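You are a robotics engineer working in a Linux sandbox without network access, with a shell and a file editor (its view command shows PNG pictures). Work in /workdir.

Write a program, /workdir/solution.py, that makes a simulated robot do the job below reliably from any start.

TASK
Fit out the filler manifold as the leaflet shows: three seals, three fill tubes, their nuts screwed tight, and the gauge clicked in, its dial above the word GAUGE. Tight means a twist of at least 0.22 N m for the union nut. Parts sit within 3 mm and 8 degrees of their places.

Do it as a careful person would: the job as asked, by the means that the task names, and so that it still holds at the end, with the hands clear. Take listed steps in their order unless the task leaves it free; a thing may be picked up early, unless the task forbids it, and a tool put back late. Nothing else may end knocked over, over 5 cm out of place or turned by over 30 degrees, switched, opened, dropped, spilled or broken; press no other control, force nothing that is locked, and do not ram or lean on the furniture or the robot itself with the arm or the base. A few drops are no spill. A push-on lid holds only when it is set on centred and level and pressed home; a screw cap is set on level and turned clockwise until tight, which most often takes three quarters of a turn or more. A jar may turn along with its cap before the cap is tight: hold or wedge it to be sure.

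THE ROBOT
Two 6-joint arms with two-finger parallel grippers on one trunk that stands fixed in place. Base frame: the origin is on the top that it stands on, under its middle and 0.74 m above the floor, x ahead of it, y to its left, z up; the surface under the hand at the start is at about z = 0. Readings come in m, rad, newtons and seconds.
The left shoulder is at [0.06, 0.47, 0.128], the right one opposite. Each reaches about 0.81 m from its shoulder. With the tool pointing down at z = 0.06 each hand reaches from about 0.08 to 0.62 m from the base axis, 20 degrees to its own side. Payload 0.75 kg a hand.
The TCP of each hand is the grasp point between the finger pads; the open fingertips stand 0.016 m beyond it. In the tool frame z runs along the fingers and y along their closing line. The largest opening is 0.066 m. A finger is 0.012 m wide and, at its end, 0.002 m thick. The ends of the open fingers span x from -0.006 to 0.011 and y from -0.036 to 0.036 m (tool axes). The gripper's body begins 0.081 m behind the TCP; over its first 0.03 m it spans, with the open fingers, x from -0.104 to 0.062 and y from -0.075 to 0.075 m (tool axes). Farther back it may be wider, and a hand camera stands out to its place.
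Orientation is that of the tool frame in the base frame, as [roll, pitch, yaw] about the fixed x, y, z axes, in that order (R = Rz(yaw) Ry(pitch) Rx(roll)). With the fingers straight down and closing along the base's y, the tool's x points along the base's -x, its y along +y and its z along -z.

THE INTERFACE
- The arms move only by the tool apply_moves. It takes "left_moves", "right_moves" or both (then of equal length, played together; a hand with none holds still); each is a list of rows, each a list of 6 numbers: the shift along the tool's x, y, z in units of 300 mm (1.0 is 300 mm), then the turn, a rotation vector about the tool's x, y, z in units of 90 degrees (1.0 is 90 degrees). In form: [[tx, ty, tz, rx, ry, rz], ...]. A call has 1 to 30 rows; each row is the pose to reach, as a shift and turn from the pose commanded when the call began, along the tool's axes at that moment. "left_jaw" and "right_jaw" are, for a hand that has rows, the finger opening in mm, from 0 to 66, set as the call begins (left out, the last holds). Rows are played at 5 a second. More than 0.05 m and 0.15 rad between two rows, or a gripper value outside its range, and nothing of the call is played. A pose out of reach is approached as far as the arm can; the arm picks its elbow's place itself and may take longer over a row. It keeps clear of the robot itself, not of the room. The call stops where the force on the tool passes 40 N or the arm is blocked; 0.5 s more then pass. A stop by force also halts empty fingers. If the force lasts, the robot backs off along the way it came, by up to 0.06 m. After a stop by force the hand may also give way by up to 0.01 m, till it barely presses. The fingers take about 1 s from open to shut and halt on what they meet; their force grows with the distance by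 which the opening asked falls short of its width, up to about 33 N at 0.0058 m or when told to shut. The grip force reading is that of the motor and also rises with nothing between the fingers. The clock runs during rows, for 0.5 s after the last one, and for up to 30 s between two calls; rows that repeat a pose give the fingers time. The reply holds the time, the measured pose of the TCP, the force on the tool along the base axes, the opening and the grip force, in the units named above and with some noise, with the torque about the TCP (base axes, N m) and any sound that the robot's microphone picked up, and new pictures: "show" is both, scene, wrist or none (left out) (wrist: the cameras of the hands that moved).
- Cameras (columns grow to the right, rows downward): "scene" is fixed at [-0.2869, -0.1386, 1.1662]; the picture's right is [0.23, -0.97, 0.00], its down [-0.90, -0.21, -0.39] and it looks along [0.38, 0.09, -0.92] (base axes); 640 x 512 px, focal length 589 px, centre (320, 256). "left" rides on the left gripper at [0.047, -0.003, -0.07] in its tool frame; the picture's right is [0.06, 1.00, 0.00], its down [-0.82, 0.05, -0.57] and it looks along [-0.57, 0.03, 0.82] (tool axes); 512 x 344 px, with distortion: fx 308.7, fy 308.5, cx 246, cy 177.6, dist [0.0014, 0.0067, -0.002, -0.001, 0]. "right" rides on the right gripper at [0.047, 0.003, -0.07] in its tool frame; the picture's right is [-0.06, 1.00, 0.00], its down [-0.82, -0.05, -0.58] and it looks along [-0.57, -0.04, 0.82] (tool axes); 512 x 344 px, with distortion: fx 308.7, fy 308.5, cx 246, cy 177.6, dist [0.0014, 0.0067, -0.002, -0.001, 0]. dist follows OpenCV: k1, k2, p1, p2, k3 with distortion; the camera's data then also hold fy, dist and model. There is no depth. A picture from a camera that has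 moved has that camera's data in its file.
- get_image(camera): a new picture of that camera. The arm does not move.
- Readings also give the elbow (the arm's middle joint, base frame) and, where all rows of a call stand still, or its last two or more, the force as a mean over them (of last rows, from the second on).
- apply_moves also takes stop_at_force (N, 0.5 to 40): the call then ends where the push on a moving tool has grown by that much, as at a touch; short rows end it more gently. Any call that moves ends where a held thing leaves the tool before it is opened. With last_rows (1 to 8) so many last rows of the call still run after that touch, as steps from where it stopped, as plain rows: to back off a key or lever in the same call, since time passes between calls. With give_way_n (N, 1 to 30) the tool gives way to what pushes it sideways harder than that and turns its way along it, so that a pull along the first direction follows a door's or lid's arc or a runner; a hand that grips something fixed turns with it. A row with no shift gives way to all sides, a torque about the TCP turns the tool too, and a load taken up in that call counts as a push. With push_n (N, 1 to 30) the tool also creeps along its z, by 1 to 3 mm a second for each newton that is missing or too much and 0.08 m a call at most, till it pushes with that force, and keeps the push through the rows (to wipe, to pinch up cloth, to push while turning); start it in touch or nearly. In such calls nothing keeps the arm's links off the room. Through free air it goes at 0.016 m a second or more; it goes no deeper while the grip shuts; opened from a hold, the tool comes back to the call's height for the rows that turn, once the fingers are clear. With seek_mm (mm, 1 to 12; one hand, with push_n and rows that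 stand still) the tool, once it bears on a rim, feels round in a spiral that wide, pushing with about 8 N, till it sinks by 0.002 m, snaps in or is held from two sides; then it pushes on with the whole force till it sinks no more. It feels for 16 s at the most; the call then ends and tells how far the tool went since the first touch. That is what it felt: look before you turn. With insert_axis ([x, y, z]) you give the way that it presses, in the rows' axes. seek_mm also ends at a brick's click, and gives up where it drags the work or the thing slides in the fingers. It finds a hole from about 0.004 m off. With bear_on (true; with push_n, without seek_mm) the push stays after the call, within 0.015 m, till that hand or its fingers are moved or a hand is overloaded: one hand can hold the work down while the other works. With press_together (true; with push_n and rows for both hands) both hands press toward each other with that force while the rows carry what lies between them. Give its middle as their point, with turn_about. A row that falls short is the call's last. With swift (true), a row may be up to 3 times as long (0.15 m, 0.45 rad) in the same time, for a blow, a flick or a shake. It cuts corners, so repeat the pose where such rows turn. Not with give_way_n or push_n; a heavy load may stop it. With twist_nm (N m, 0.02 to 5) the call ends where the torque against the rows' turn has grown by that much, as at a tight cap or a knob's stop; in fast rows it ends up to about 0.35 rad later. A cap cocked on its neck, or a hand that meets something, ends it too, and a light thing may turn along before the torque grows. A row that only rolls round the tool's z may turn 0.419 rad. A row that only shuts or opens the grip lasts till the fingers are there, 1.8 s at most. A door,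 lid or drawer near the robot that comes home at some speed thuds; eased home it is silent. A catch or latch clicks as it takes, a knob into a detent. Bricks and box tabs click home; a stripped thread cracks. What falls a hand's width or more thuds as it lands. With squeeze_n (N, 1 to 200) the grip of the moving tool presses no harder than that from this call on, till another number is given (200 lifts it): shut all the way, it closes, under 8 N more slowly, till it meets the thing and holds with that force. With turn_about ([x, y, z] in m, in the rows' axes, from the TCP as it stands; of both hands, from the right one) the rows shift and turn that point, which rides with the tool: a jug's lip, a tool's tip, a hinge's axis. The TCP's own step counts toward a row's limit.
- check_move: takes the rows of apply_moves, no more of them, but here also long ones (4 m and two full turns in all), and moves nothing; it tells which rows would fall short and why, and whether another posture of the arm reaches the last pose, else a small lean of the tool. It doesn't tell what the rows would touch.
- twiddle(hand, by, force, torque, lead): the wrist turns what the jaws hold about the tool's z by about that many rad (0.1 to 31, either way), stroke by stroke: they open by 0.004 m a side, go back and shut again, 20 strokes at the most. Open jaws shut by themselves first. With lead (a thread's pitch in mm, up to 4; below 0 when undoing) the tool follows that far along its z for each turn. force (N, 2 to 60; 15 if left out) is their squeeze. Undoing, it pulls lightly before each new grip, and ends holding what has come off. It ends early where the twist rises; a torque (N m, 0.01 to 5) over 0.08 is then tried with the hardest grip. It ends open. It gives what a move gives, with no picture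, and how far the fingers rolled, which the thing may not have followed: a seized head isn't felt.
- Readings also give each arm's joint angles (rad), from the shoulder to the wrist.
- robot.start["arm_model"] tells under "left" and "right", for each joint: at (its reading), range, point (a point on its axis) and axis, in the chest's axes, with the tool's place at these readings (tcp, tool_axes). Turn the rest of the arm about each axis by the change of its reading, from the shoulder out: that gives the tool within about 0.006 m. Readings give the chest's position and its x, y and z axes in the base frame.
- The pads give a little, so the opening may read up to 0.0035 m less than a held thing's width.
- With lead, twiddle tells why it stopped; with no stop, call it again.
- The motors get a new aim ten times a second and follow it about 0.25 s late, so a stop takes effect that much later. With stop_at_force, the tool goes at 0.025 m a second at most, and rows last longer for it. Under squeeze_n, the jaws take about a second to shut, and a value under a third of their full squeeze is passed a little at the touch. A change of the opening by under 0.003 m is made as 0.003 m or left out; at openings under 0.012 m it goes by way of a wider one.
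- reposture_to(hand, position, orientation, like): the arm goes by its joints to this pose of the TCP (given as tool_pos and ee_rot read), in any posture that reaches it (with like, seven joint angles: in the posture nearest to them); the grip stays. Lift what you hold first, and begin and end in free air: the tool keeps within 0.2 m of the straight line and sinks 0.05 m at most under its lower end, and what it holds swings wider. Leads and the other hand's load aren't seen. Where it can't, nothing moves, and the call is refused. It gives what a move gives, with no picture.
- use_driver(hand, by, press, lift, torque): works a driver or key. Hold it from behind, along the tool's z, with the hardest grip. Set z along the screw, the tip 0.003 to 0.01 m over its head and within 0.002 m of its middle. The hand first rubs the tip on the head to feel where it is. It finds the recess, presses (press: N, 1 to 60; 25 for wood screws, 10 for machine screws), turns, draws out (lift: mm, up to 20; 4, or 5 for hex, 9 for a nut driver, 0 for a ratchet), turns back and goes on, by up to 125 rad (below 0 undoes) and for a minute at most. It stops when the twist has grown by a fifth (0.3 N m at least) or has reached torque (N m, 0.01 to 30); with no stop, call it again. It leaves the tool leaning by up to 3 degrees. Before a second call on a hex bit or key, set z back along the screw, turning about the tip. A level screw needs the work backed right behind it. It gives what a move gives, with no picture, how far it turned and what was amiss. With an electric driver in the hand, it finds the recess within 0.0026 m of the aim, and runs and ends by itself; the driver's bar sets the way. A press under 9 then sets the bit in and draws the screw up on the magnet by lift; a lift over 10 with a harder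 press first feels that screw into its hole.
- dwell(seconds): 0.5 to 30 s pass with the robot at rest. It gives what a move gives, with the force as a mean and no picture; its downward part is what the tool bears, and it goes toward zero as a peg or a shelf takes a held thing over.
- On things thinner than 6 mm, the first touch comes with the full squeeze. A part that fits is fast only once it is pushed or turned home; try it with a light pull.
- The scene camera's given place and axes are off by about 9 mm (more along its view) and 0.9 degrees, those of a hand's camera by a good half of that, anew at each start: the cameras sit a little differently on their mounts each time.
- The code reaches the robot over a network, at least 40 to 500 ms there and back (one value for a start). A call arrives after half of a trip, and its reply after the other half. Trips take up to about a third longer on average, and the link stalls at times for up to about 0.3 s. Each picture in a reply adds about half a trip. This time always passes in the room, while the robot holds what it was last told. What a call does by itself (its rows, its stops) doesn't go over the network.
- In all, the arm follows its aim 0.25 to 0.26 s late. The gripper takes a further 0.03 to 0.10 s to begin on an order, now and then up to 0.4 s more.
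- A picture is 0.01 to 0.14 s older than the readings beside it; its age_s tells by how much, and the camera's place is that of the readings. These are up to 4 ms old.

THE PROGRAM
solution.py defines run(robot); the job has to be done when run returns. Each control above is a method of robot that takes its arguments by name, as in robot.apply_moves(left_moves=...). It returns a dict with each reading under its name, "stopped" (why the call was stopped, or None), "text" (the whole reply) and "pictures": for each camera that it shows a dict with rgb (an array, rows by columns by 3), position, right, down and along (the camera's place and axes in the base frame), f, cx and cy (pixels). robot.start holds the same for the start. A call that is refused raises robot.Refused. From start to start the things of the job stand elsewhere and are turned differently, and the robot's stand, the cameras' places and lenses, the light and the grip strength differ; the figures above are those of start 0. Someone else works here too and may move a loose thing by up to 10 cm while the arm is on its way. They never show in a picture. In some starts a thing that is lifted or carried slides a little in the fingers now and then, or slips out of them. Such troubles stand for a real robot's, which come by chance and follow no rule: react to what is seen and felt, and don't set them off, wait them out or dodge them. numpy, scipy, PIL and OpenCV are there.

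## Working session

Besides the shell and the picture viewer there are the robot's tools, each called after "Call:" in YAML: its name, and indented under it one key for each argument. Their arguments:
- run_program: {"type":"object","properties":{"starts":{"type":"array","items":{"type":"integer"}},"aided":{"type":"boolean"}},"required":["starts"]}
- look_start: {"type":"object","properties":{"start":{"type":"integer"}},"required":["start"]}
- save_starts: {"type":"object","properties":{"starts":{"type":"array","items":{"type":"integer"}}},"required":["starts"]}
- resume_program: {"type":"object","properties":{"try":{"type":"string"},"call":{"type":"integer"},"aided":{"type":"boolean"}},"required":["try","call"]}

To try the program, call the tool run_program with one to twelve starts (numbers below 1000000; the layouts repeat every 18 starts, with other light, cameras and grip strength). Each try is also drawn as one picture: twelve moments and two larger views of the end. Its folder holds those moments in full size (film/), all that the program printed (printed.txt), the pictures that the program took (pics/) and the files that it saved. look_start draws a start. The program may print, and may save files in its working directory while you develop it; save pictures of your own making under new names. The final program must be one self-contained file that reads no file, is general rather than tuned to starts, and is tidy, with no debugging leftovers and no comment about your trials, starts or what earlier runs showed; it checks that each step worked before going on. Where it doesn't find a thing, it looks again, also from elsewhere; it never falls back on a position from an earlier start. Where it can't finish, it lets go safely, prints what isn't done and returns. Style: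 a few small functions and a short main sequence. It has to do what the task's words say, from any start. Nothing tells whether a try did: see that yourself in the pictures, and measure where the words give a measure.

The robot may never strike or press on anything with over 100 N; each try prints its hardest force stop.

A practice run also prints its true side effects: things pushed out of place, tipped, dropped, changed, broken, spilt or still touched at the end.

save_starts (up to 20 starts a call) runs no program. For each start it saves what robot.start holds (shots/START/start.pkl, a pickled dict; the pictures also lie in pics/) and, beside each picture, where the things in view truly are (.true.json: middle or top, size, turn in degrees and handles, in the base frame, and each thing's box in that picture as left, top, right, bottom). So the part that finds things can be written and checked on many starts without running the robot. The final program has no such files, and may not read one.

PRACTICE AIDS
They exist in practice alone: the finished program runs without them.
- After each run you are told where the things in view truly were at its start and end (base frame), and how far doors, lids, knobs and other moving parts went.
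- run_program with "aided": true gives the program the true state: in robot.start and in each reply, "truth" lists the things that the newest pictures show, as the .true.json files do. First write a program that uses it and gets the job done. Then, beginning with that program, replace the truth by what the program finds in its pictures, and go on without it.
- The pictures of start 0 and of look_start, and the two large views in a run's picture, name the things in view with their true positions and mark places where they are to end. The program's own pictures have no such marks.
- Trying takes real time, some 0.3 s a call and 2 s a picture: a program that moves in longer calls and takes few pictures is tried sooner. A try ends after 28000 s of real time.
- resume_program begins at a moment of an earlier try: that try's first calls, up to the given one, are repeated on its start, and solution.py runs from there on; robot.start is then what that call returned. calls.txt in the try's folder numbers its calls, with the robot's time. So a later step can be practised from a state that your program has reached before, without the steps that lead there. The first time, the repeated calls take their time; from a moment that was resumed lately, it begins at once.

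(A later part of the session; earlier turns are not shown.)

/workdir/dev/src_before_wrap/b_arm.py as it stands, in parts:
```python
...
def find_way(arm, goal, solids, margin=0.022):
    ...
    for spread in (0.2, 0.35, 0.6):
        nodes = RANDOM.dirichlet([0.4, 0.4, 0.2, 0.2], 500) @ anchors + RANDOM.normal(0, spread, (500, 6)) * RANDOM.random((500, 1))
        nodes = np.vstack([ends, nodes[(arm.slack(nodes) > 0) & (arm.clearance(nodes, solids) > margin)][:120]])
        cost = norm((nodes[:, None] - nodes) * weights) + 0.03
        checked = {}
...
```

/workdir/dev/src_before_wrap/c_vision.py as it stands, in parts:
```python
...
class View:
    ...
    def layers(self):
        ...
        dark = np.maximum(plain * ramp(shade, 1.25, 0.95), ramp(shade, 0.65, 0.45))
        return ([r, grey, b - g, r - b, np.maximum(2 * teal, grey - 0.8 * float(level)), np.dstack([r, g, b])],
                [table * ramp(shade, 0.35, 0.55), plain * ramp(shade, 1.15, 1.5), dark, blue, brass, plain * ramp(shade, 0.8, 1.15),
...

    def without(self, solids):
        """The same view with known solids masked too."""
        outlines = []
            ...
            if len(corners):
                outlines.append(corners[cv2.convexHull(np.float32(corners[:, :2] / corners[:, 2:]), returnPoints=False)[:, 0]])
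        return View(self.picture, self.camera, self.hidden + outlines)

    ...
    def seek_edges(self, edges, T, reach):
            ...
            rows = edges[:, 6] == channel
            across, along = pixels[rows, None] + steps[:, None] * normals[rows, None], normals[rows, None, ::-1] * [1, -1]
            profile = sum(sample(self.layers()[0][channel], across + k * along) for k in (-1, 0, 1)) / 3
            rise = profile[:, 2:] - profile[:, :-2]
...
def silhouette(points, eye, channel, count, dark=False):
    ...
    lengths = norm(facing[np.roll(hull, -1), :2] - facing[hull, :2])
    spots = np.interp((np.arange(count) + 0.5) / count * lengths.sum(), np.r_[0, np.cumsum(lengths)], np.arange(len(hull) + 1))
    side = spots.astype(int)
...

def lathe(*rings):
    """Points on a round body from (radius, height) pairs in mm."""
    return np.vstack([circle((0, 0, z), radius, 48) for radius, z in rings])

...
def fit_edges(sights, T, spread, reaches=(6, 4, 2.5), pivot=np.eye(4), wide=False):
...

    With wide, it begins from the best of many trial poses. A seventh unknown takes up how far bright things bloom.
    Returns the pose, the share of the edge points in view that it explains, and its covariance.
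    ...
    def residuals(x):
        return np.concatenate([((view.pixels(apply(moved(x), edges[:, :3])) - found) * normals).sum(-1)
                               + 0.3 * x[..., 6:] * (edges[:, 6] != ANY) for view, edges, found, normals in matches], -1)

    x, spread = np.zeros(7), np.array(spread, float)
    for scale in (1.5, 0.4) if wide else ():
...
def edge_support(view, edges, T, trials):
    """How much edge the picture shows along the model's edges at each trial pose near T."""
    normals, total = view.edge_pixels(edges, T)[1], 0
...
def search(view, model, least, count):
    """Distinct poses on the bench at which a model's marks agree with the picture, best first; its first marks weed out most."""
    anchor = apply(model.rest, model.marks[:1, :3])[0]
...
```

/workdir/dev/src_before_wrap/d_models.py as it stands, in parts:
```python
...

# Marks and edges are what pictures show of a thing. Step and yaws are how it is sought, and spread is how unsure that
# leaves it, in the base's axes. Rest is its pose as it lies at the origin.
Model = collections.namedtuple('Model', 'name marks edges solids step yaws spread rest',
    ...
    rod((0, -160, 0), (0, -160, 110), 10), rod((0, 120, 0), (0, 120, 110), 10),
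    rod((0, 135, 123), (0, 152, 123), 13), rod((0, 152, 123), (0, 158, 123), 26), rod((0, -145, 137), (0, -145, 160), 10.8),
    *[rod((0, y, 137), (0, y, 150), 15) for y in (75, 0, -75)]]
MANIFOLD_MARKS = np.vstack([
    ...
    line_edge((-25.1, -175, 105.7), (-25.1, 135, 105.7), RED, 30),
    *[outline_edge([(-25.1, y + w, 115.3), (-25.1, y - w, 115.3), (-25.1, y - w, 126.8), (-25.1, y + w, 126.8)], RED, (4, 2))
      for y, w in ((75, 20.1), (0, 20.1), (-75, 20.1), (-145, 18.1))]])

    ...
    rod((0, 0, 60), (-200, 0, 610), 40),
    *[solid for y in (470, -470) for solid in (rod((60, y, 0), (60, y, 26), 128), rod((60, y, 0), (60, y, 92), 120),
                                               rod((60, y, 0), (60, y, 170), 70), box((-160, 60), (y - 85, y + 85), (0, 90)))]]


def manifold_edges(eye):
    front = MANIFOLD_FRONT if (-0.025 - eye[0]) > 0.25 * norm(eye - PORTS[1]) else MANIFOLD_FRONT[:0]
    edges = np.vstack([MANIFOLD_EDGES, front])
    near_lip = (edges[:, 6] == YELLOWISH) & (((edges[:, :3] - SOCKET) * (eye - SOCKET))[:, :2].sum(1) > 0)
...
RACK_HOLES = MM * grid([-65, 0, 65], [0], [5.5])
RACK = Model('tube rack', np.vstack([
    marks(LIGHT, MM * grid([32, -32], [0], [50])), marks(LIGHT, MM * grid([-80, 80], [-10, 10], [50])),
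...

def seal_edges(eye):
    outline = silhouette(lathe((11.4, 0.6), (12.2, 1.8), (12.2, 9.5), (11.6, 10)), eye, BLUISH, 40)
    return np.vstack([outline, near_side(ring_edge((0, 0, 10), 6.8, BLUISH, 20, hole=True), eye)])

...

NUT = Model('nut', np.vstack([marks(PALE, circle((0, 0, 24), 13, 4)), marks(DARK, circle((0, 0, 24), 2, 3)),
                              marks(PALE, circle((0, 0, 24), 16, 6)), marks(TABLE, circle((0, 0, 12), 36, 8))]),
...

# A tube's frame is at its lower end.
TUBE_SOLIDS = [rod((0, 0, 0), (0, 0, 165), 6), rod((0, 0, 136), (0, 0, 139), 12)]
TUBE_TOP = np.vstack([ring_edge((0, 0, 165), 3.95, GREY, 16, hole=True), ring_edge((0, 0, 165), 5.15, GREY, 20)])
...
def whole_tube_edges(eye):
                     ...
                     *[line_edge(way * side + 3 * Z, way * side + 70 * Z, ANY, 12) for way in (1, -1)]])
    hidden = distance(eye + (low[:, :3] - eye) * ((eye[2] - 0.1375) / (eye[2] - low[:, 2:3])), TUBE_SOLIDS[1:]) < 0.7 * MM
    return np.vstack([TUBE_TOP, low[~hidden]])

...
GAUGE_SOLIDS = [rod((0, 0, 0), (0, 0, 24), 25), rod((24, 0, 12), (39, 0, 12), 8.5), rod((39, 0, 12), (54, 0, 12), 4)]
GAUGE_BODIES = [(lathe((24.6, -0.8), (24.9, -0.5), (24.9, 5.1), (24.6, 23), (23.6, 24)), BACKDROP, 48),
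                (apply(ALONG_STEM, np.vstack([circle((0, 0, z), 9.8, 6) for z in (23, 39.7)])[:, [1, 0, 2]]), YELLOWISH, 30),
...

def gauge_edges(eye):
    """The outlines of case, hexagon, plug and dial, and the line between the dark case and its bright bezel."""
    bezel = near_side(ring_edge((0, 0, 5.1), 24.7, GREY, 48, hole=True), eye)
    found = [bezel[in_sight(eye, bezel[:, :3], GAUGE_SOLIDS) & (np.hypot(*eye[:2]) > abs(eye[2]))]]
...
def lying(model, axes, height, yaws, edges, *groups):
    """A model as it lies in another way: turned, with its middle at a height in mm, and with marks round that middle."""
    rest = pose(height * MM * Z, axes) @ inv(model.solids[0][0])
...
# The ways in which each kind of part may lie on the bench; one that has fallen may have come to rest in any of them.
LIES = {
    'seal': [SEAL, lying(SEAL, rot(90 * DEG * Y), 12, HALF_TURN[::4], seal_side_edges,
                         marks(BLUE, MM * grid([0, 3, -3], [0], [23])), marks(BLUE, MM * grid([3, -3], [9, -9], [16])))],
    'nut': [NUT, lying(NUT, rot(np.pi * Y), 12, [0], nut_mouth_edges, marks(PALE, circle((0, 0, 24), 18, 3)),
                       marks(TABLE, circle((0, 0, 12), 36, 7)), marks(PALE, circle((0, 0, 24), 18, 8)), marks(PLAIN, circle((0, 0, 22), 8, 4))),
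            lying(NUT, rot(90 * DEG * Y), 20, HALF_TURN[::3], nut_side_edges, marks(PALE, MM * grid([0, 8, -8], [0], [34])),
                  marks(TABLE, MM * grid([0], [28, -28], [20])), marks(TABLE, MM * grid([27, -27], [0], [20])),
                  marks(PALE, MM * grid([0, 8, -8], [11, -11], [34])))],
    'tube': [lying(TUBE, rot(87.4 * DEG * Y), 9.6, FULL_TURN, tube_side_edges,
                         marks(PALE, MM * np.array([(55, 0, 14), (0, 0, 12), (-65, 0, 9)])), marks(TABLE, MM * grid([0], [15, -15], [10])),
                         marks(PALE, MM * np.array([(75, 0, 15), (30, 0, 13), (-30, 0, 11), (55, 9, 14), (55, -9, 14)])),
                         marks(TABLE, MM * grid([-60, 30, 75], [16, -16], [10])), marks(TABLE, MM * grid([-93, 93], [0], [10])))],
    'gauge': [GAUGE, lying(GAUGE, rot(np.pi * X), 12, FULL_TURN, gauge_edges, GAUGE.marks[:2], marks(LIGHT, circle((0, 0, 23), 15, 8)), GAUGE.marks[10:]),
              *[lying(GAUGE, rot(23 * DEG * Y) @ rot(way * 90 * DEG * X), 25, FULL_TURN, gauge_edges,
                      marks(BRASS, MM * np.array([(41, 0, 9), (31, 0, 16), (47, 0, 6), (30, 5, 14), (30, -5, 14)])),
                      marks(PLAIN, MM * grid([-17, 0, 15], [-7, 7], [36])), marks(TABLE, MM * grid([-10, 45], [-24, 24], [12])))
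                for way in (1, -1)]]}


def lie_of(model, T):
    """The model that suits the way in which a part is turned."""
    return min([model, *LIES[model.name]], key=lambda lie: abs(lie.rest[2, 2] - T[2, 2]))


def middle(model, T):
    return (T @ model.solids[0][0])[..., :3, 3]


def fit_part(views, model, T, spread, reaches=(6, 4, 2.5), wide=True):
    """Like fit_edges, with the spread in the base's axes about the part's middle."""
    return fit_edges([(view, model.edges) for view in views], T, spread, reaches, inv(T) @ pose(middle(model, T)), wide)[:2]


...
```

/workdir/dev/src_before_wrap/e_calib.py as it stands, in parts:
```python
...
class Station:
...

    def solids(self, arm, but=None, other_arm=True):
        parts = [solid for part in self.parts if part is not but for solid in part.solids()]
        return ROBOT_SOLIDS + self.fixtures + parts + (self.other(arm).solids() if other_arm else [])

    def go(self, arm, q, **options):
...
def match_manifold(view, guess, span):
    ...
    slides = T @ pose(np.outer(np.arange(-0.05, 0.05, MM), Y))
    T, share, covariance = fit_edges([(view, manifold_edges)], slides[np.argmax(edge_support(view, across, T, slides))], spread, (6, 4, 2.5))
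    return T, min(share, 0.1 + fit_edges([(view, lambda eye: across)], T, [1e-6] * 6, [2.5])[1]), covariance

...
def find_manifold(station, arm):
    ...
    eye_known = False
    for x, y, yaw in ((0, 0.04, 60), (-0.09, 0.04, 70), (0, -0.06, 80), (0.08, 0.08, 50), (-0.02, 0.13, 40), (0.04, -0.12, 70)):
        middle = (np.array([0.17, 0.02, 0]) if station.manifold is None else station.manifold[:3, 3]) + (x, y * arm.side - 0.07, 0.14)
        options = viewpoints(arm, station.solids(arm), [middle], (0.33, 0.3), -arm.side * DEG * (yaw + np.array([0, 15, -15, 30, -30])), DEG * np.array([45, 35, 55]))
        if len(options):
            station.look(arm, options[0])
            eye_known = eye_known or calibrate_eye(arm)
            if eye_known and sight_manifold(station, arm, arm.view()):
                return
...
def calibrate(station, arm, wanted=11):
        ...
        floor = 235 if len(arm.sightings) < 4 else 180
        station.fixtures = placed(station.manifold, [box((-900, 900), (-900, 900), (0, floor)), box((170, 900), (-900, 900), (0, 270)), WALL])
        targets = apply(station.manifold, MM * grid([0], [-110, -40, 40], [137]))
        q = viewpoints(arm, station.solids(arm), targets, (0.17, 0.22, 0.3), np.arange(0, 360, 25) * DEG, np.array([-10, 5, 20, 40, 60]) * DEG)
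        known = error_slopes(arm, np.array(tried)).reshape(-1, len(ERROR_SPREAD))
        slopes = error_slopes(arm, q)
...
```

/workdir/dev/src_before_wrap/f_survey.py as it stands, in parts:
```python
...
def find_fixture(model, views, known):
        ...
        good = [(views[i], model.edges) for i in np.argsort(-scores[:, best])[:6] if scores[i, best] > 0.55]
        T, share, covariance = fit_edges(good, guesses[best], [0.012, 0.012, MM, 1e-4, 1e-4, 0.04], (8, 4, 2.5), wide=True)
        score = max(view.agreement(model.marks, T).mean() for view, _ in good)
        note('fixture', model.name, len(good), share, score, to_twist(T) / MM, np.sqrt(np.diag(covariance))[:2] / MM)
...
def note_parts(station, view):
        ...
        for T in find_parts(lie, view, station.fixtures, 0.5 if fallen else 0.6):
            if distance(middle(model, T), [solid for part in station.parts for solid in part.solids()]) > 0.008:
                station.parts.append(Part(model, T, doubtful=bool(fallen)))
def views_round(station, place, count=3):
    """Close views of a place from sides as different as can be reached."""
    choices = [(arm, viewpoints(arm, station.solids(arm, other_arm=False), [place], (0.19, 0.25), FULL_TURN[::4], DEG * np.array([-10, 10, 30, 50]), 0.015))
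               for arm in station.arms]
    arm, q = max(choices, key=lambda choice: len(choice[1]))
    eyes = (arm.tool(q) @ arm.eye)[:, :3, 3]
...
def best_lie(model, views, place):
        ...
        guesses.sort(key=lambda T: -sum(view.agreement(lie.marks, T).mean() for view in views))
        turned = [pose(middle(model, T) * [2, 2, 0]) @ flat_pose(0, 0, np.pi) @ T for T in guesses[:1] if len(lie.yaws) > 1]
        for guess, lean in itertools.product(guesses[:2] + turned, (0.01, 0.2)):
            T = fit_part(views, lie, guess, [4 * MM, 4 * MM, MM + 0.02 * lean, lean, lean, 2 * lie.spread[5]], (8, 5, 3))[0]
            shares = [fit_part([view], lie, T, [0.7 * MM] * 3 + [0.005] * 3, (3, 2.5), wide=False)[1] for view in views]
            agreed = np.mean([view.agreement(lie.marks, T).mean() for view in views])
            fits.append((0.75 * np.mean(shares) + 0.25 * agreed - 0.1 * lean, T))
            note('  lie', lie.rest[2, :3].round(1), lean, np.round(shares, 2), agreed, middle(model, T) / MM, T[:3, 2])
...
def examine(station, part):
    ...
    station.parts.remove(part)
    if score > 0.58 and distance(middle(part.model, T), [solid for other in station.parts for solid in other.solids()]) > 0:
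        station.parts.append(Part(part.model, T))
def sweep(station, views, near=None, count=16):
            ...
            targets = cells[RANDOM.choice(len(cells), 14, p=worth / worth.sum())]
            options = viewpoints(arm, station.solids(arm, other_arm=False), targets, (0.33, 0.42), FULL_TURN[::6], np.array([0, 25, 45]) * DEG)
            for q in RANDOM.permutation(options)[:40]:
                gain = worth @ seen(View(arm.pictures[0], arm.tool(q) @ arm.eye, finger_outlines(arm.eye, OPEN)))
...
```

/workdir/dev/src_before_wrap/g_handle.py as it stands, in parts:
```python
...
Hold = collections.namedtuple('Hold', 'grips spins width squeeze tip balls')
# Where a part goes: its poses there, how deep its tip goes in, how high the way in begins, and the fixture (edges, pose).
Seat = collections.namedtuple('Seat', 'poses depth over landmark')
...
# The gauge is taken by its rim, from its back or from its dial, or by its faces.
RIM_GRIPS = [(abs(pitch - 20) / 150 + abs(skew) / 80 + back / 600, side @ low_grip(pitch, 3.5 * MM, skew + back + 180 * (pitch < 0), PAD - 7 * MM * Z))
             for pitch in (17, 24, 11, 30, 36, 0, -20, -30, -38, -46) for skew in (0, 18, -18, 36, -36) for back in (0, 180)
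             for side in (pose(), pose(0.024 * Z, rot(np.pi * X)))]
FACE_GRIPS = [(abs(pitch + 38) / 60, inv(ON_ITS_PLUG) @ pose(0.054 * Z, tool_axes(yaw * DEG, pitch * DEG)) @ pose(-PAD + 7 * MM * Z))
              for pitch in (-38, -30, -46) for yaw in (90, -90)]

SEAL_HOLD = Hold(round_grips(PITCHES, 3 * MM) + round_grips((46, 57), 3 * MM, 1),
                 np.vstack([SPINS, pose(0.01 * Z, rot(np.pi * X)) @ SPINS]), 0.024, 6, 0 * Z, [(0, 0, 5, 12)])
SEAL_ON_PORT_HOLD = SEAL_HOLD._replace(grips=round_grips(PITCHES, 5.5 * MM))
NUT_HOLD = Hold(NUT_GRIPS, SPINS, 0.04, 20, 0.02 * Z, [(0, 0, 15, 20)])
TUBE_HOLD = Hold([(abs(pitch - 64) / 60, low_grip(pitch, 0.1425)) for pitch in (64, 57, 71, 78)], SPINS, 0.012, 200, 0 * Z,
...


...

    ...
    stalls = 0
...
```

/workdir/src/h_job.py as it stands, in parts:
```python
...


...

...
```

```bash
cd /workdir; python3 - <<'E'
import sys; sys.path.insert(0,'/workdir/dev')
from sub import *
# ---- b_arm
sub('b_arm.py','''        nodes = RANDOM.dirichlet([0.4, 0.4, 0.2, 0.2], 500) @ anchors + RANDOM.normal(0, spread, (500, 6)) * RANDOM.random((500, 1))
''','''        nodes = RANDOM.dirichlet([0.4, 0.4, 0.2, 0.2], 500) @ anchors
        nodes += RANDOM.normal(0, spread, (500, 6)) * RANDOM.random((500, 1))
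''')
# ---- c_vision
cut('c_vision.py','        return ([r, grey, b - g, r - b,','\n    def without','''        channels = [r, grey, b - g, r - b, np.maximum(2 * teal, grey - 0.8 * float(level)), np.dstack([r, g, b])]
        surfaces = [table * ramp(shade, 0.35, 0.55), plain * ramp(shade, 1.15, 1.5), dark, blue, brass,
                    plain * ramp(shade, 0.8, 1.15), np.maximum(plain, dark)]
        return channels, surfaces
''')
sub('c_vision.py','''                outlines.append(corners[cv2.convexHull(np.float32(corners[:, :2] / corners[:, 2:]), returnPoints=False)[:, 0]])
''','''                hull = cv2.convexHull(np.float32(corners[:, :2] / corners[:, 2:]), returnPoints=False)
                outlines.append(corners[hull[:, 0]])
''')
sub('c_vision.py','''            across, along = pixels[rows, None] + steps[:, None] * normals[rows, None], normals[rows, None, ::-1] * [1, -1]
''','''            across = pixels[rows, None] + steps[:, None] * normals[rows, None]
            along = normals[rows, None, ::-1] * [1, -1]
''')
cut('c_vision.py','    spots = np.interp((np.arange(count)','\n\ndef lathe','''    marks_along = (np.arange(count) + 0.5) / count * lengths.sum()
    spots = np.interp(marks_along, np.r_[0, np.cumsum(lengths)], np.arange(len(hull) + 1))
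    side = spots.astype(int)
    places = points[hull[side]] + (spots - side)[:, None] * sides[side]
    return np.c_[places, sides[side] / norm(sides[side])[:, None], np.full(count, channel)]
'''.replace('marks_along','spaced'))
sub('c_vision.py','''                               + 0.3 * x[..., 6:] * (edges[:, 6] != ANY) for view, edges, found, normals in matches], -1)
''','''                               + 0.3 * x[..., 6:] * (edges[:, 6] != ANY)
                               for view, edges, found, normals in matches], -1)
''')
sub('c_vision.py','''    """Distinct poses on the bench at which a model's marks agree with the picture, best first; its first marks weed out most."""''',
 '''    """Distinct poses on the bench at which a model's marks agree with the picture, best first."""''')
# ---- d_models
sub('d_models.py','''    rod((0, 135, 123), (0, 152, 123), 13), rod((0, 152, 123), (0, 158, 123), 26), rod((0, -145, 137), (0, -145, 160), 10.8),
    *[rod((0, y, 137), (0, y, 150), 15) for y in (75, 0, -75)]]''','''    rod((0, 135, 123), (0, 152, 123), 13), rod((0, 152, 123), (0, 158, 123), 26),
    rod((0, -145, 137), (0, -145, 160), 10.8), *[rod((0, y, 137), (0, y, 150), 15) for y in (75, 0, -75)]]''')
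sub('d_models.py','''    *[outline_edge([(-25.1, y + w, 115.3), (-25.1, y - w, 115.3), (-25.1, y - w, 126.8), (-25.1, y + w, 126.8)], RED, (4, 2))
''','''    *[outline_edge([(-25.1, y + way * w, z) for way, z in ((1, 115.3), (-1, 115.3), (-1, 126.8), (1, 126.8))],
                   RED, (4, 2))
''')
cut('d_models.py','    *[solid for y in (470, -470)','\n\ndef manifold_edges','''    *[solid for y in (470, -470)
      for solid in (rod((60, y, 0), (60, y, 26), 128), rod((60, y, 0), (60, y, 92), 120),
                    rod((60, y, 0), (60, y, 170), 70), box((-160, 60), (y - 85, y + 85), (0, 90)))]]
''')
cut('d_models.py',"RACK = Model('tube rack'",'\n\ndef seal_edges','''RACK_MARKS = np.vstack([
    marks(LIGHT, MM * grid([32, -32], [0], [50])), marks(LIGHT, MM * grid([-80, 80], [-10, 10], [50])),
    marks(LIGHT, MM * grid([-75, 0, 75], [-29, 29], [4])), marks(LIGHT, MM * grid([-103, 103], [0], [4])),
    marks(TABLE, MM * grid([-90, -30, 30, 90], [-47, 47], [0])), marks(TABLE, MM * grid([-121, 121], [-20, 20], [0]))])
RACK_EDGES = np.vstack([level_outline((-110.2, 110.2), (-35.2, 35.2), 4.6, RED, (20, 8)),
                        level_outline((-88, 88), (-18, 18), 50.3, RED, (20, 6))])
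RACK = Model('tube rack', RACK_MARKS, visible(RACK_EDGES, RACK_SOLIDS), RACK_SOLIDS, 0.005, HALF_TURN)

STAND_SOLIDS = [box((-35, 35), (-35, 35), (0, 5)), rod((0, 0, 0), (0, 0, 30.5), 16)]
STAND_MARKS = np.vstack([
    marks(DARK, MM * np.array([0, 0, 29])), marks(LIGHT, circle((0, 0, 30), 11, 6)),
    marks(PALE, level_outline((-30, 30), (-30, 30), 5, RED, [4])[:, :3]), marks(TABLE, circle((0, 0, 0), 50, 8))])
STAND_EDGES = np.vstack([level_outline((-34.5, 34.5), (-34.5, 34.5), 4.7, RED, [8]),
                         ring_edge((0, 0, 30.6), 5.3, GREY, 8, hole=True)])
STAND = Model('gauge stand', STAND_MARKS, visible(STAND_EDGES, STAND_SOLIDS), STAND_SOLIDS, 0.002, HALF_TURN[:30:2])

# The leaflet's frame is on its lower edge; it leans back toward +x.
LEAFLET_FACE = pose(axes=rot(29 * DEG * Y))
LEAFLET_SOLIDS = [box((0, 195), (-215, 215), (0, 6)), *placed(LEAFLET_FACE, [box((-2, 30), (-215, 215), (0, 305))]),
                  box((100, 195), (-215, 215), (0, 170))]
LEAFLET_MARKS = np.vstack([
    marks(LIGHT, MM * np.array([6, 0, 10])), marks(TABLE, MM * grid([-14], [0, 70, -70], [0])),
    marks(LIGHT, MM * grid([6], [70, -70, 140, -140, 200, -200], [10])),
    marks(TABLE, MM * grid([-14], [140, -140, 200, -200], [0])),
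    marks(LIGHT, apply(LEAFLET_FACE, MM * grid([0], [-200, -100, 0, 100, 200], [60, 140]))),
    marks(TABLE, MM * grid([0, 15], [-228, 228], [0]))])
LEAFLET_EDGES = outline_edge([(14, 210, 25), (0, 210, 0), (0, -210, 0), (14, -210, 25)], RED, (4, 30, 4, 0))
LEAFLET = Model('leaflet', LEAFLET_MARKS, lambda eye: LEAFLET_EDGES, LEAFLET_SOLIDS, 0.008, HALF_TURN[12:-12])
''')
cut('d_models.py',"NUT = Model('nut'","\n# A tube's frame",'''
def nut_edges(eye):
    hole = ring_edge((0, 0, 24), 7, RED, 20, hole=True)
    return np.vstack([ring_edge((0, 0, 24), 19.4, RED, 32), near_side(hole, eye)])


NUT = Model('nut', np.vstack([marks(PALE, circle((0, 0, 24), 13, 4)), marks(DARK, circle((0, 0, 24), 2, 3)),
                              marks(PALE, circle((0, 0, 24), 16, 6)), marks(TABLE, circle((0, 0, 12), 36, 8))]),
            nut_edges, [rod((0, 0, 0), (0, 0, 24), 20)], 0.002, [0])
''')
sub('d_models.py','''    hidden = distance(eye + (low[:, :3] - eye) * ((eye[2] - 0.1375) / (eye[2] - low[:, 2:3])), TUBE_SOLIDS[1:]) < 0.7 * MM
''','''    at_flange = eye + (low[:, :3] - eye) * ((eye[2] - 0.1375) / (eye[2] - low[:, 2:3]))
    hidden = distance(at_flange, TUBE_SOLIDS[1:]) < 0.7 * MM
''')
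cut('d_models.py','GAUGE_BODIES = [','\n\ndef gauge_edges','''GAUGE_HEXAGON = np.vstack([circle((0, 0, z), 9.8, 6) for z in (23, 39.7)])[:, [1, 0, 2]]
GAUGE_BODIES = [(lathe((24.6, -0.8), (24.9, -0.5), (24.9, 5.1), (24.6, 23), (23.6, 24)), BACKDROP, 48),
                (apply(ALONG_STEM, GAUGE_HEXAGON), YELLOWISH, 30),
                (apply(ALONG_STEM, lathe((3.9, 39), (3.9, 52.2), (2.5, 54.2))), YELLOWISH, 24)]
''')
sub('d_models.py','''"""A model as it lies in another way: turned, with its middle at a height in mm, and with marks round that middle."""''',
 '''"""A model as it lies in another way: turned, its middle at a height in mm, with marks round that middle."""''')
cut('d_models.py','LIES = {','\n\ndef lie_of','''LIES = {
    'seal': [
        SEAL,
        lying(SEAL, rot(90 * DEG * Y), 12, HALF_TURN[::4], seal_side_edges,
              marks(BLUE, MM * grid([0, 3, -3], [0], [23])), marks(BLUE, MM * grid([3, -3], [9, -9], [16])))],
    'nut': [
        NUT,
        lying(NUT, rot(np.pi * Y), 12, [0], nut_mouth_edges,
              marks(PALE, circle((0, 0, 24), 18, 3)), marks(TABLE, circle((0, 0, 12), 36, 7)),
              marks(PALE, circle((0, 0, 24), 18, 8)), marks(PLAIN, circle((0, 0, 22), 8, 4))),
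        lying(NUT, rot(90 * DEG * Y), 20, HALF_TURN[::3], nut_side_edges,
              marks(PALE, MM * grid([0, 8, -8], [0], [34])), marks(TABLE, MM * grid([0], [28, -28], [20])),
              marks(TABLE, MM * grid([27, -27], [0], [20])), marks(PALE, MM * grid([0, 8, -8], [11, -11], [34])))],
    'tube': [
        lying(TUBE, rot(87.4 * DEG * Y), 9.6, FULL_TURN, tube_side_edges,
              marks(PALE, MM * np.array([(55, 0, 14), (0, 0, 12), (-65, 0, 9)])),
              marks(TABLE, MM * grid([0], [15, -15], [10])),
              marks(PALE, MM * np.array([(75, 0, 15), (30, 0, 13), (-30, 0, 11), (55, 9, 14), (55, -9, 14)])),
              marks(TABLE, MM * grid([-60, 30, 75], [16, -16], [10])), marks(TABLE, MM * grid([-93, 93], [0], [10])))],
    'gauge': [
        GAUGE,
        lying(GAUGE, rot(np.pi * X), 12, FULL_TURN, gauge_edges,
              GAUGE.marks[:2], marks(LIGHT, circle((0, 0, 23), 15, 8)), GAUGE.marks[10:]),
        *[lying(GAUGE, rot(23 * DEG * Y) @ rot(way * 90 * DEG * X), 25, FULL_TURN, gauge_edges,
                marks(BRASS, MM * np.array([(41, 0, 9), (31, 0, 16), (47, 0, 6), (30, 5, 14), (30, -5, 14)])),
                marks(PLAIN, MM * grid([-17, 0, 15], [-7, 7], [36])),
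                marks(TABLE, MM * grid([-10, 45], [-24, 24], [12]))) for way in (1, -1)]]}
''')
sub('d_models.py','''    return fit_edges([(view, model.edges) for view in views], T, spread, reaches, inv(T) @ pose(middle(model, T)), wide)[:2]
''','''    pivot = inv(T) @ pose(middle(model, T))
    return fit_edges([(view, model.edges) for view in views], T, spread, reaches, pivot, wide)[:2]
''')
sub('d_models.py','''# Marks and edges are what pictures show of a thing. Step and yaws are how it is sought, and spread is how unsure that
# leaves it, in the base's axes. Rest is its pose as it lies at the origin.''','''# Marks and edges are what pictures show of a thing; its first marks weed out most places in a search. Step and yaws
# are how it is sought, and spread is how unsure that leaves it, in the base's axes. Rest is its pose at the origin.''')
# ---- e_calib
sub('e_calib.py','''    T, share, covariance = fit_edges([(view, manifold_edges)], slides[np.argmax(edge_support(view, across, T, slides))], spread, (6, 4, 2.5))
''','''    start = slides[np.argmax(edge_support(view, across, T, slides))]
    T, share, covariance = fit_edges([(view, manifold_edges)], start, spread, (6, 4, 2.5))
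''')
cut('e_calib.py','    for x, y, yaw in ((0, 0.04, 60)','        if len(options):','''    for x, y, yaw in ((0, 0.04, 60), (-0.09, 0.04, 70), (0, -0.06, 80),
                      (0.08, 0.08, 50), (-0.02, 0.13, 40), (0.04, -0.12, 70)):
        centre = np.array([0.17, 0.02, 0]) if station.manifold is None else station.manifold[:3, 3]
        target = centre + (x, y * arm.side - 0.07, 0.14)
        yaws = -arm.side * DEG * (yaw + np.array([0, 15, -15, 30, -30]))
        options = viewpoints(arm, station.solids(arm), [target], (0.33, 0.3), yaws, DEG * np.array([45, 35, 55]))
''')
sub('e_calib.py','''        station.fixtures = placed(station.manifold, [box((-900, 900), (-900, 900), (0, floor)), box((170, 900), (-900, 900), (0, 270)), WALL])
''','''        unseen = [box((-900, 900), (-900, 900), (0, floor)), box((170, 900), (-900, 900), (0, 270)), WALL]
        station.fixtures = placed(station.manifold, unseen)
''')
sub('e_calib.py','''        q = viewpoints(arm, station.solids(arm), targets, (0.17, 0.22, 0.3), np.arange(0, 360, 25) * DEG, np.array([-10, 5, 20, 40, 60]) * DEG)
''','''        yaws, pitches = np.arange(0, 360, 25) * DEG, np.array([-10, 5, 20, 40, 60]) * DEG
        q = viewpoints(arm, station.solids(arm), targets, (0.17, 0.22, 0.3), yaws, pitches)
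''')
sub('e_calib.py','''    def solids(self, arm, but=None, other_arm=True):
        parts = [solid for part in self.parts if part is not but for solid in part.solids()]
        return ROBOT_SOLIDS + self.fixtures + parts + (self.other(arm).solids() if other_arm else [])
''','''    def part_solids(self, but=None):
        return [solid for part in self.parts if part is not but for solid in part.solids()]

    def solids(self, arm, but=None, other_arm=True):
        return ROBOT_SOLIDS + self.fixtures + self.part_solids(but) + (self.other(arm).solids() if other_arm else [])
''')
# ---- f_survey
sub('f_survey.py','''        T, share, covariance = fit_edges(good, guesses[best], [0.012, 0.012, MM, 1e-4, 1e-4, 0.04], (8, 4, 2.5), wide=True)
''','''        spread = [0.012, 0.012, MM, 1e-4, 1e-4, 0.04]
        T, share, covariance = fit_edges(good, guesses[best], spread, (8, 4, 2.5), wide=True)
''')
sub('f_survey.py','[solid for part in station.parts for solid in part.solids()]) > 0.008','station.part_solids()) > 0.008')
sub('f_survey.py','[solid for other in station.parts for solid in other.solids()]) > 0:','station.part_solids()) > 0:')
cut('f_survey.py','    choices = [(arm, viewpoints(arm','    arm, q = max(choices, key=lambda choice: len','''    ways = [place], (0.19, 0.25), FULL_TURN[::4], DEG * np.array([-10, 10, 30, 50])
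    choices = [(arm, viewpoints(arm, station.solids(arm, other_arm=False), *ways, 0.015)) for arm in station.arms]
''')
cut('f_survey.py','        turned = [pose(middle(model, T)','            shares = [','''        turned = [pose(middle(model, T) * [2, 2, 0]) @ flat_pose(0, 0, np.pi) @ T
                  for T in guesses[:1] if len(lie.yaws) > 1]
        for guess, lean in itertools.product(guesses[:2] + turned, (0.01, 0.2)):
            spread = [4 * MM, 4 * MM, MM + 0.02 * lean, lean, lean, 2 * lie.spread[5]]
            T = fit_part(views, lie, guess, spread, (8, 5, 3))[0]
''')
sub('f_survey.py','''            options = viewpoints(arm, station.solids(arm, other_arm=False), targets, (0.33, 0.42), FULL_TURN[::6], np.array([0, 25, 45]) * DEG)
''','''            solids = station.solids(arm, other_arm=False)
            options = viewpoints(arm, solids, targets, (0.33, 0.42), FULL_TURN[::6], np.array([0, 25, 45]) * DEG)
''')
# ---- g_handle
sub('g_handle.py','''# Where a part goes: its poses there, how deep its tip goes in, how high the way in begins, and the fixture (edges, pose).''',
 '''# Where a part goes: its poses there, how deep its tip goes in, how high the way in begins, and a landmark's
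# edges and pose.''')
cut('g_handle.py','RIM_GRIPS = [','\nSEAL_HOLD','''RIM_GRIPS = [(abs(pitch - 20) / 150 + abs(skew) / 80 + back / 600,
              side @ low_grip(pitch, 3.5 * MM, skew + back + 180 * (pitch < 0), PAD - 7 * MM * Z))
             for pitch in (17, 24, 11, 30, 36, 0, -20, -30, -38, -46) for skew in (0, 18, -18, 36, -36)
             for back in (0, 180) for side in (pose(), pose(0.024 * Z, rot(np.pi * X)))]
FACE_GRIPS = [(abs(pitch + 38) / 60,
               inv(ON_ITS_PLUG) @ pose(0.054 * Z, tool_axes(yaw * DEG, pitch * DEG)) @ pose(-PAD + 7 * MM * Z))
              for pitch in (-38, -30, -46) for yaw in (90, -90)]
TUBE_GRIPS = [(abs(pitch - 64) / 60, low_grip(pitch, 0.1425)) for pitch in (64, 57, 71, 78)]
''')
cut('g_handle.py','TUBE_HOLD = Hold(','GAUGE_BY_RIM =','''TUBE_HOLD = Hold(TUBE_GRIPS, SPINS, 0.012, 200, 0 * Z, [(0, 0, z, 7) for z in range(5, 140, 15)])
''')
sub('g_handle.py','''        score = 2 * np.minimum(arm.slack(q) - 0.25, 0) + 1.5 * np.minimum(q[:, 2] - 0.95, 0) - 2 * np.abs(tools[:, 2, 1])
''','''        score = 2 * np.minimum(arm.slack(q) - 0.25, 0) + 1.5 * np.minimum(q[:, 2] - 0.95, 0)
        score -= 2 * np.abs(tools[:, 2, 1])
''')
cut('g_handle.py','    grips = [(cost, grip) for cost, grip in hold.grips if (poses[0]','    best = np.argsort(-merits)','''    grips = [(cost, grip) for cost, grip in hold.grips
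             if (poses[0] @ grip)[2, 2] < -0.6 and from_above(seat.poses[0] @ grip)]
    plain = hold._replace(grips=sorted(grips, key=lambda grip: grip[0])[:8])
    merits = np.full(len(poses), -np.inf)
    for _, _, table in carries(station, part, plain, poses, seat):
        merits = np.maximum(merits, table.max(1))
''')
sub('g_handle.py','''        poses = station.manifold @ flat_pose(*RANDOM.uniform([-0.16, -0.42, -np.pi], [0.18, 0.3, np.pi], (900, 3)).T) @ lie.rest
''','''        spots = RANDOM.uniform([-0.16, -0.42, -np.pi], [0.18, 0.3, np.pi], (900, 3))
        poses = station.manifold @ flat_pose(*spots.T) @ lie.rest
''')
sub('g_handle.py','''    spread = np.minimum(lie.spread, [3 * MM, 3 * MM, (1.2 if part.model is GAUGE else 0.3) * MM, 0.01, 0.01, 1] if part.seat else 1)
''','''    seated = [3 * MM, 3 * MM, (1.2 if part.model is GAUGE else 0.3) * MM, 0.01, 0.01, 1]
    spread = np.minimum(lie.spread, seated if part.seat else 1)
''')
sub('g_handle.py','''    seen, share, _ = fit_edges([(view.without(others), edges) for view in views], T, [0.8 * MM, 0.8 * MM, 0.15 * MM] + [0.003] * 3, (4, 3, 2.5), mouth)
''','''    spread = [0.8 * MM, 0.8 * MM, 0.15 * MM] + [0.003] * 3
    seen, share, _ = fit_edges([(view.without(others), edges) for view in views], T, spread, (4, 3, 2.5), mouth)
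''')
sub('g_handle.py','''"""Lowers the held part in short steps, with the next push at each stall; says whether it got down to that height above its place."""''',
 '''"""Lowers the held part in short steps, with the next push at each stall; says whether it got down that far."""''')
sub('g_handle.py','''"""Finds the part's pose in the tool's frame from the newest picture, searching wider until the fit is good enough."""''',
 '''"""Finds the part's pose in the tool's frame from the newest picture, searching wider until it fits."""''')
cut('g_handle.py','        for origin, slide, sunk, enough in (','                swing = norm(','''        near = [(held, 0.6, 0, 1)] + [(self.taken, 0.6, sunk, 0.9) for sunk in (0, 3, 6, 9)]
        far = [(held, 1, 0, 0.85), (held, 2, 5, 0.85), (held, 2, 16, 0.5), (held, 2, 28, 0.5)]
        for origin, slide, sunk, enough in near + far:
            if best < enough:
                start, pivot = raised(arm.tool() @ origin, -sunk * MM), inv(origin) @ pose(PAD)
                spread = [3 * MM * slide, 0.7 * MM, 3 * MM * slide, 0.012, 0.05 * slide, 0.012]
                T, share, _ = fit_edges([(view, edges)], start, spread, (8, 4, 2.5), pivot, wide=slide >= 1)
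''')
sub('g_handle.py','''"""Brings the part over the seat and measures both, anew if it has slid; gives the tool's pose at which it would be home."""''',
 '''"""Brings the part over the seat and measures both, anew if it has slid; gives the tool's pose at home."""''')
sub('g_handle.py','''"""Lowers the part into the seat, trying round about where it lands on the rim; gives the tool's pose at home."""''',
 '''"""Lowers the part into the seat, trying round about if it lands on the rim; gives the tool's pose at home."""''')
sub('g_handle.py','''"""Takes one of the parts to the seat, and gives it and the arm, which ends just above it; what has latched stays in."""''',
 '''"""Takes one of the parts to the seat; gives it and the arm, which ends above it. What has latched stays in."""''')
# ---- h_job
sub('h_job.py','''"""The part of a kind that is at the place already, or else all that are not fitted yet; lost ones are searched for."""''',
 '''"""The part of a kind that is at the place already, or else all that are not fitted; lost ones are sought."""''')
sub('h_job.py','''    options = viewpoints(arm, station.solids(arm), [goal[:3, 3]], [0.14], FULL_TURN[::3], np.array([-15, 0, 15, 30]) * DEG, 0.015)
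''','''    pitches = np.array([-15, 0, 15, 30]) * DEG
    options = viewpoints(arm, station.solids(arm), [goal[:3, 3]], [0.14], FULL_TURN[::3], pitches, 0.015)
''')
sub('h_job.py','''    seal.pose, share, _ = fit_edges([(view, seal_top_edges) for view in views], goal, [3 * MM] * 3 + [0.15, 0.15, 1e-4], (10, 6, 4, 2.5), pose(5 * MM * Z))
''','''    sights, spread = [(view, seal_top_edges) for view in views], [3 * MM] * 3 + [0.15, 0.15, 1e-4]
    seal.pose, share, _ = fit_edges(sights, goal, spread, (10, 6, 4, 2.5), pose(5 * MM * Z))
''')
sub('h_job.py','''    seat = port_seat(station, port, -0.1265, 0.1345, 0.147)._replace(landmark=(seal_top_edges, station.manifold @ pose(port - 2 * MM * Z)))
''','''    seal = station.manifold @ pose(port - 2 * MM * Z)
    seat = port_seat(station, port, -0.1265, 0.1345, 0.147)._replace(landmark=(seal_top_edges, seal))
''')
sub('h_job.py','''"""Runs the nut down most of its thread with a light grip, then on in small steps with a firm one until it is tight."""
    nut = min((part for part in station.parts if part.model is NUT), key=lambda part: norm(part.pose[:3, 3] - apply(station.manifold, port[None])))
''','''"""Runs the nut down most of its thread with a light grip, then in small steps with a firm one until tight."""
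    place = apply(station.manifold, port[None])[0]
    nut = min((part for part in station.parts if part.model is NUT), key=lambda part: norm(part.pose[:3, 3] - place))
''')
sub('h_job.py','''    return Seat((station.manifold @ pose(SOCKET - 0.0135 * Z) @ ON_ITS_PLUG)[None], 0.0135, HOVER, (manifold_edges, station.manifold))
''','''    home = station.manifold @ pose(SOCKET - 0.0135 * Z) @ ON_ITS_PLUG
    return Seat(home[None], 0.0135, HOVER, (manifold_edges, station.manifold))
''')
sub('h_job.py','''    return Seat(good_sources(station, gauge, GAUGE_BY_FACES, poses, socket_seat(station)), 0.015, HOVER, (STAND.edges, station.stand))
''','''    poses = good_sources(station, gauge, GAUGE_BY_FACES, poses, socket_seat(station))
    return Seat(poses, 0.015, HOVER, (STAND.edges, station.stand))
''')
sub('h_job.py','''"""Clicks the gauge in with its dial to the front; where the arm can, it first stands it up to take it from above."""''',
 '''"""Clicks the gauge in with its dial to the front; where it can, it first stands it up to take it from above."""''')
E
python3 dev/wrap.py v | cut -c1-135
```

```text
        support = sum(edge_support(view, model(view.eye_in(moved(x))), moved(x), moved(trials))
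                      for view, model in sights)
    pieces = [(lathe((5, 0), (6, 5), (6, 136)), 44), (lathe((12, 136), (12, 139)), 36),
              (lathe((6, 139), (6, 164), (5.2, 165)), 20)]
    slopes = [to_twist(base @ true_pose(q, arm.side, arm.errors + step)) / 0.01
              for step in 0.01 * np.diag(ERROR_SPREAD)]
    station.parts = [Part(TUBE, T, Seat(T @ SPINS, 0.045, 0.065, (RACK.edges, station.rack)))
                     for T in station.rack @ pose(RACK_HOLES)]
    return [(abs(pitch) / 60 + extra_cost, low_grip(pitch, lowest, pad=PAD + 0.13 * MM * max(-pitch - 20, 0) * X))
            for pitch in pitches]
        behind = np.hstack([stem + share * (stem - eyes) * stem[..., 2:] / (eyes - stem)[..., 2:]
                            for share in np.linspace(0, 1, 12)])
         *[(f'{what} the nut of head {k + 1}', step, PORTS[k]) for k in (0, 2, 1)
           for what, step in (('setting', fit_nut), ('tightening', tighten_nut))],
```

```bash
cd /workdir; python3 dev/wrap.py w; dev/final.sh; cp final.py solution.py; python3 dev/names.py u; awk 'length>120' final.py | wc -l; python3 - <<'E'
import ast
t=ast.parse(open('/workdir/final.py').read())
for f in ast.walk(t):
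    if isinstance(f,ast.FunctionDef):
        st={n.id for n in ast.walk(f) if isinstance(n,ast.Name) and isinstance(n.ctx,ast.Store)}|{a.arg for a in f.args.args}
        ld={n.id for n in ast.walk(f) if isinstance(n,ast.Name) and isinstance(n.ctx,ast.Load)}
        u=st-ld-{'_','self'}
        if u: print(f.name,u)
attrs={n.attr for n in ast.walk(t) if isinstance(n,ast.Attribute) and isinstance(n.ctx,ast.Load)}
for c in t.body:
    if isinstance(c,ast.ClassDef):
        for m in c.body:
            if isinstance(m,ast.FunctionDef) and m.name not in attrs and not m.name.startswith('__'): print('method unused',m.name)
print({n.attr for n in ast.walk(t) if isinstance(n,ast.Attribute) and isinstance(n.ctx,ast.Store)}-attrs)
import re
s=open('/workdir/final.py').read()
print(len(re.findall(r'\n\n\n\n',s)), re.findall(r'(?i)\b(trial|start \d+|earlier|debug|truth|TODO)\w*',s))
E
python3 -c "import final; print('ok', len(final.STEPS))"; grep -n '#' final.py | cut -c1-140
```

```text
1862 final.py
unused {'fit_tube', 'fit_nut', 'tighten_nut', 'fit_seal', 'run', 'w'}
0
tube_edges {'eye'}
nut_mouth_edges {'eye'}
look_again {'hold'}
fit_nut {'arm'}
set()
0 ['trial', 'trial', 'trial', 'trial', 'trial', 'trial', 'trial', 'trial', 'trial', 'trial', 'trial', 'trial']
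ok 15
28:# A search that leaves no candidate ends in one of the latter two.
32:# ---------------------------------------------------------------- poses and solids
121:# ---------------------------------------------------------------- kinematics
130:# Spreads of what the calibration finds: joint zeros, give under load, the foot's pose and the tool's mount.
195:# ---------------------------------------------------------------- the arm
199:# Balls (x, y, z, radius) in the tool frame; a finger's y counts from its pad.
208:# How far a joint trails its command: by gravity (per N m), by friction, and by friction that grows with gravity.
416:# ---------------------------------------------------------------- pictures and models
418:# Channels in which edges are sought (ANY: a step of any colour, either way), and kinds of surface for a model's marks.
663:# ---------------------------------------------------------------- the station and its parts
665:# Marks and edges are what pictures show of a thing; its first marks weed out most places in a search. Step and yaws
666:# are how it is sought, and spread is how unsure that leaves it, in the base's axes. Rest is its pose at the origin.
697:# The bench top, and the room round the robot's mast and feet that it keeps its hands out of.
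746:# The leaflet's frame is on its lower edge; it leans back toward +x.
784:# A tube's frame is at its lower end.
805:# The gauge's frame is under the middle of its case as it lies on its dial, with the stem toward +x.
866:# The ways in which each kind of part may lie on the bench; one that has fallen may have come to rest in any of them.
925:# ---------------------------------------------------------------- calibration
1102:# ---------------------------------------------------------------- finding things
1261:# ---------------------------------------------------------------- planning a carry
1263:# How a part is held: grips (cost, tool pose in its frame), turns that leave it alike, its width and squeeze,
1264:# the point that enters a seat first, and balls (mm) that cover it.
1266:# Where a part goes: its poses there, how deep its tip goes in, how high the way in begins, and a landmark's
1267:# edges and pose.
1294:# A nut that lies on its side or upside down is taken round its middle, from any direction.
1298:# The gauge is taken by its rim, from its back or from its dial, or by its faces.
1395:# ---------------------------------------------------------------- carrying
1473:        # The pads centre and square the part; only what lies in their plane stays as it was.
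1634:# ---------------------------------------------------------------- the job
1636:# The union nut's thread is three turns long; the torque that counts as tight allows for the friction in its reading.
```

```bash
cd /workdir; python3 - <<'E'
import sys,re; sys.path.insert(0,'/workdir/dev')
from sub import *
sub('g_handle.py','def look_again(station, part, hold, view):','def look_again(station, part, view):')
sub('g_handle.py','look_again(station, part, self.hold, ','look_again(station, part, ',2)
sub('h_job.py','nut, arm = bring(station, spare(station, NUT','nut, _ = bring(station, spare(station, NUT')
s=open('/workdir/src/c_vision.py').read()
s=s.replace('trial poses','sample poses').replace('each trial pose','each of some poses')
s=re.sub(r'\btrials\b','probes',s)
open('/workdir/src/c_vision.py','w').write(s)
E
grep -n "probes\|sample poses\|some poses" src/c_vision.py; grep -n look_again dev/*.py | grep -v "^dev/lib" | cut -c1-100; dev/build.sh full; dev/final.sh; cp final.py solution.py; python3 dev/names.py; awk 'length>120' final.py | wc -l; python3 -c "import final"
```

```text
183:    With wide, it begins from the best of many sample poses. A seventh unknown takes up how far bright things bloom.
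196:        probes = x + scale * SCATTER
197:        support = sum(edge_support(view, model(view.eye_in(moved(x))), moved(x), moved(probes))
199:        x = probes[np.argmax(support * (1 - 0.008 * norm(probes) ** 2))]
208:            probes = residuals(x + 1e-3 * np.eye(8, 7, -1))
209:            error, slopes = probes[0], (probes[1:] - probes[0]) / 1e-3
217:def edge_support(view, edges, T, probes):
218:    """How much edge the picture shows along the model's edges at each of some poses near T."""
225:        steps = (sample(slopes, view.pixels(apply(probes, edges[rows, :3]))) * normals[rows]).sum(-1)
dev/a7.py:13:        look_again(st,g,GAUGE_BY_FACES,w); o.append(d(inv(at)@g.pose)[:2])
dev/hook.py:71:_look_again = look_again
dev/hook.py:72:def look_again(station, part, hold, view):
dev/hook.py:73:    moved = _look_again(station, part, hold, view)
1991 solution.py
1862 final.py
0
```

```bash
cd /workdir; sed -i 's/def look_again(station, part, hold, view):/def look_again(station, part, view):/; s/_look_again(station, part, hold, view)/_look_again(station, part, view)/' dev/hook.py; sed -n 68,80p dev/hook.py; cmp final.py solution.py && echo same
```

```text
    c = apply(T, np.array([CENTRE[model.name]]))[0]
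    ts = [t for t in getattr(ROBOT[0], 'truth', []) if t['name'] == TRUE_NAME[model.name]]
    return (min(ts, key=lambda t: norm(t['centre'] - c)), c) if ts else (None, c)
_look_again = look_again
def look_again(station, part, view):
    moved = _look_again(station, part, view)
    t, c = nearest_truth(part.model, part.pose)
    if t: OFFSET[0] = c - t['centre']
    return moved
def true_in_hand(arm, part, held):
    t, c = nearest_truth(part.model, arm.tool() @ held)
    return t and ((arm.tool()[:3, :3].T @ (t['centre'] + OFFSET[0] - c) / MM).round(1), t['tilt'])
def keep(arm, part, held):
same
```

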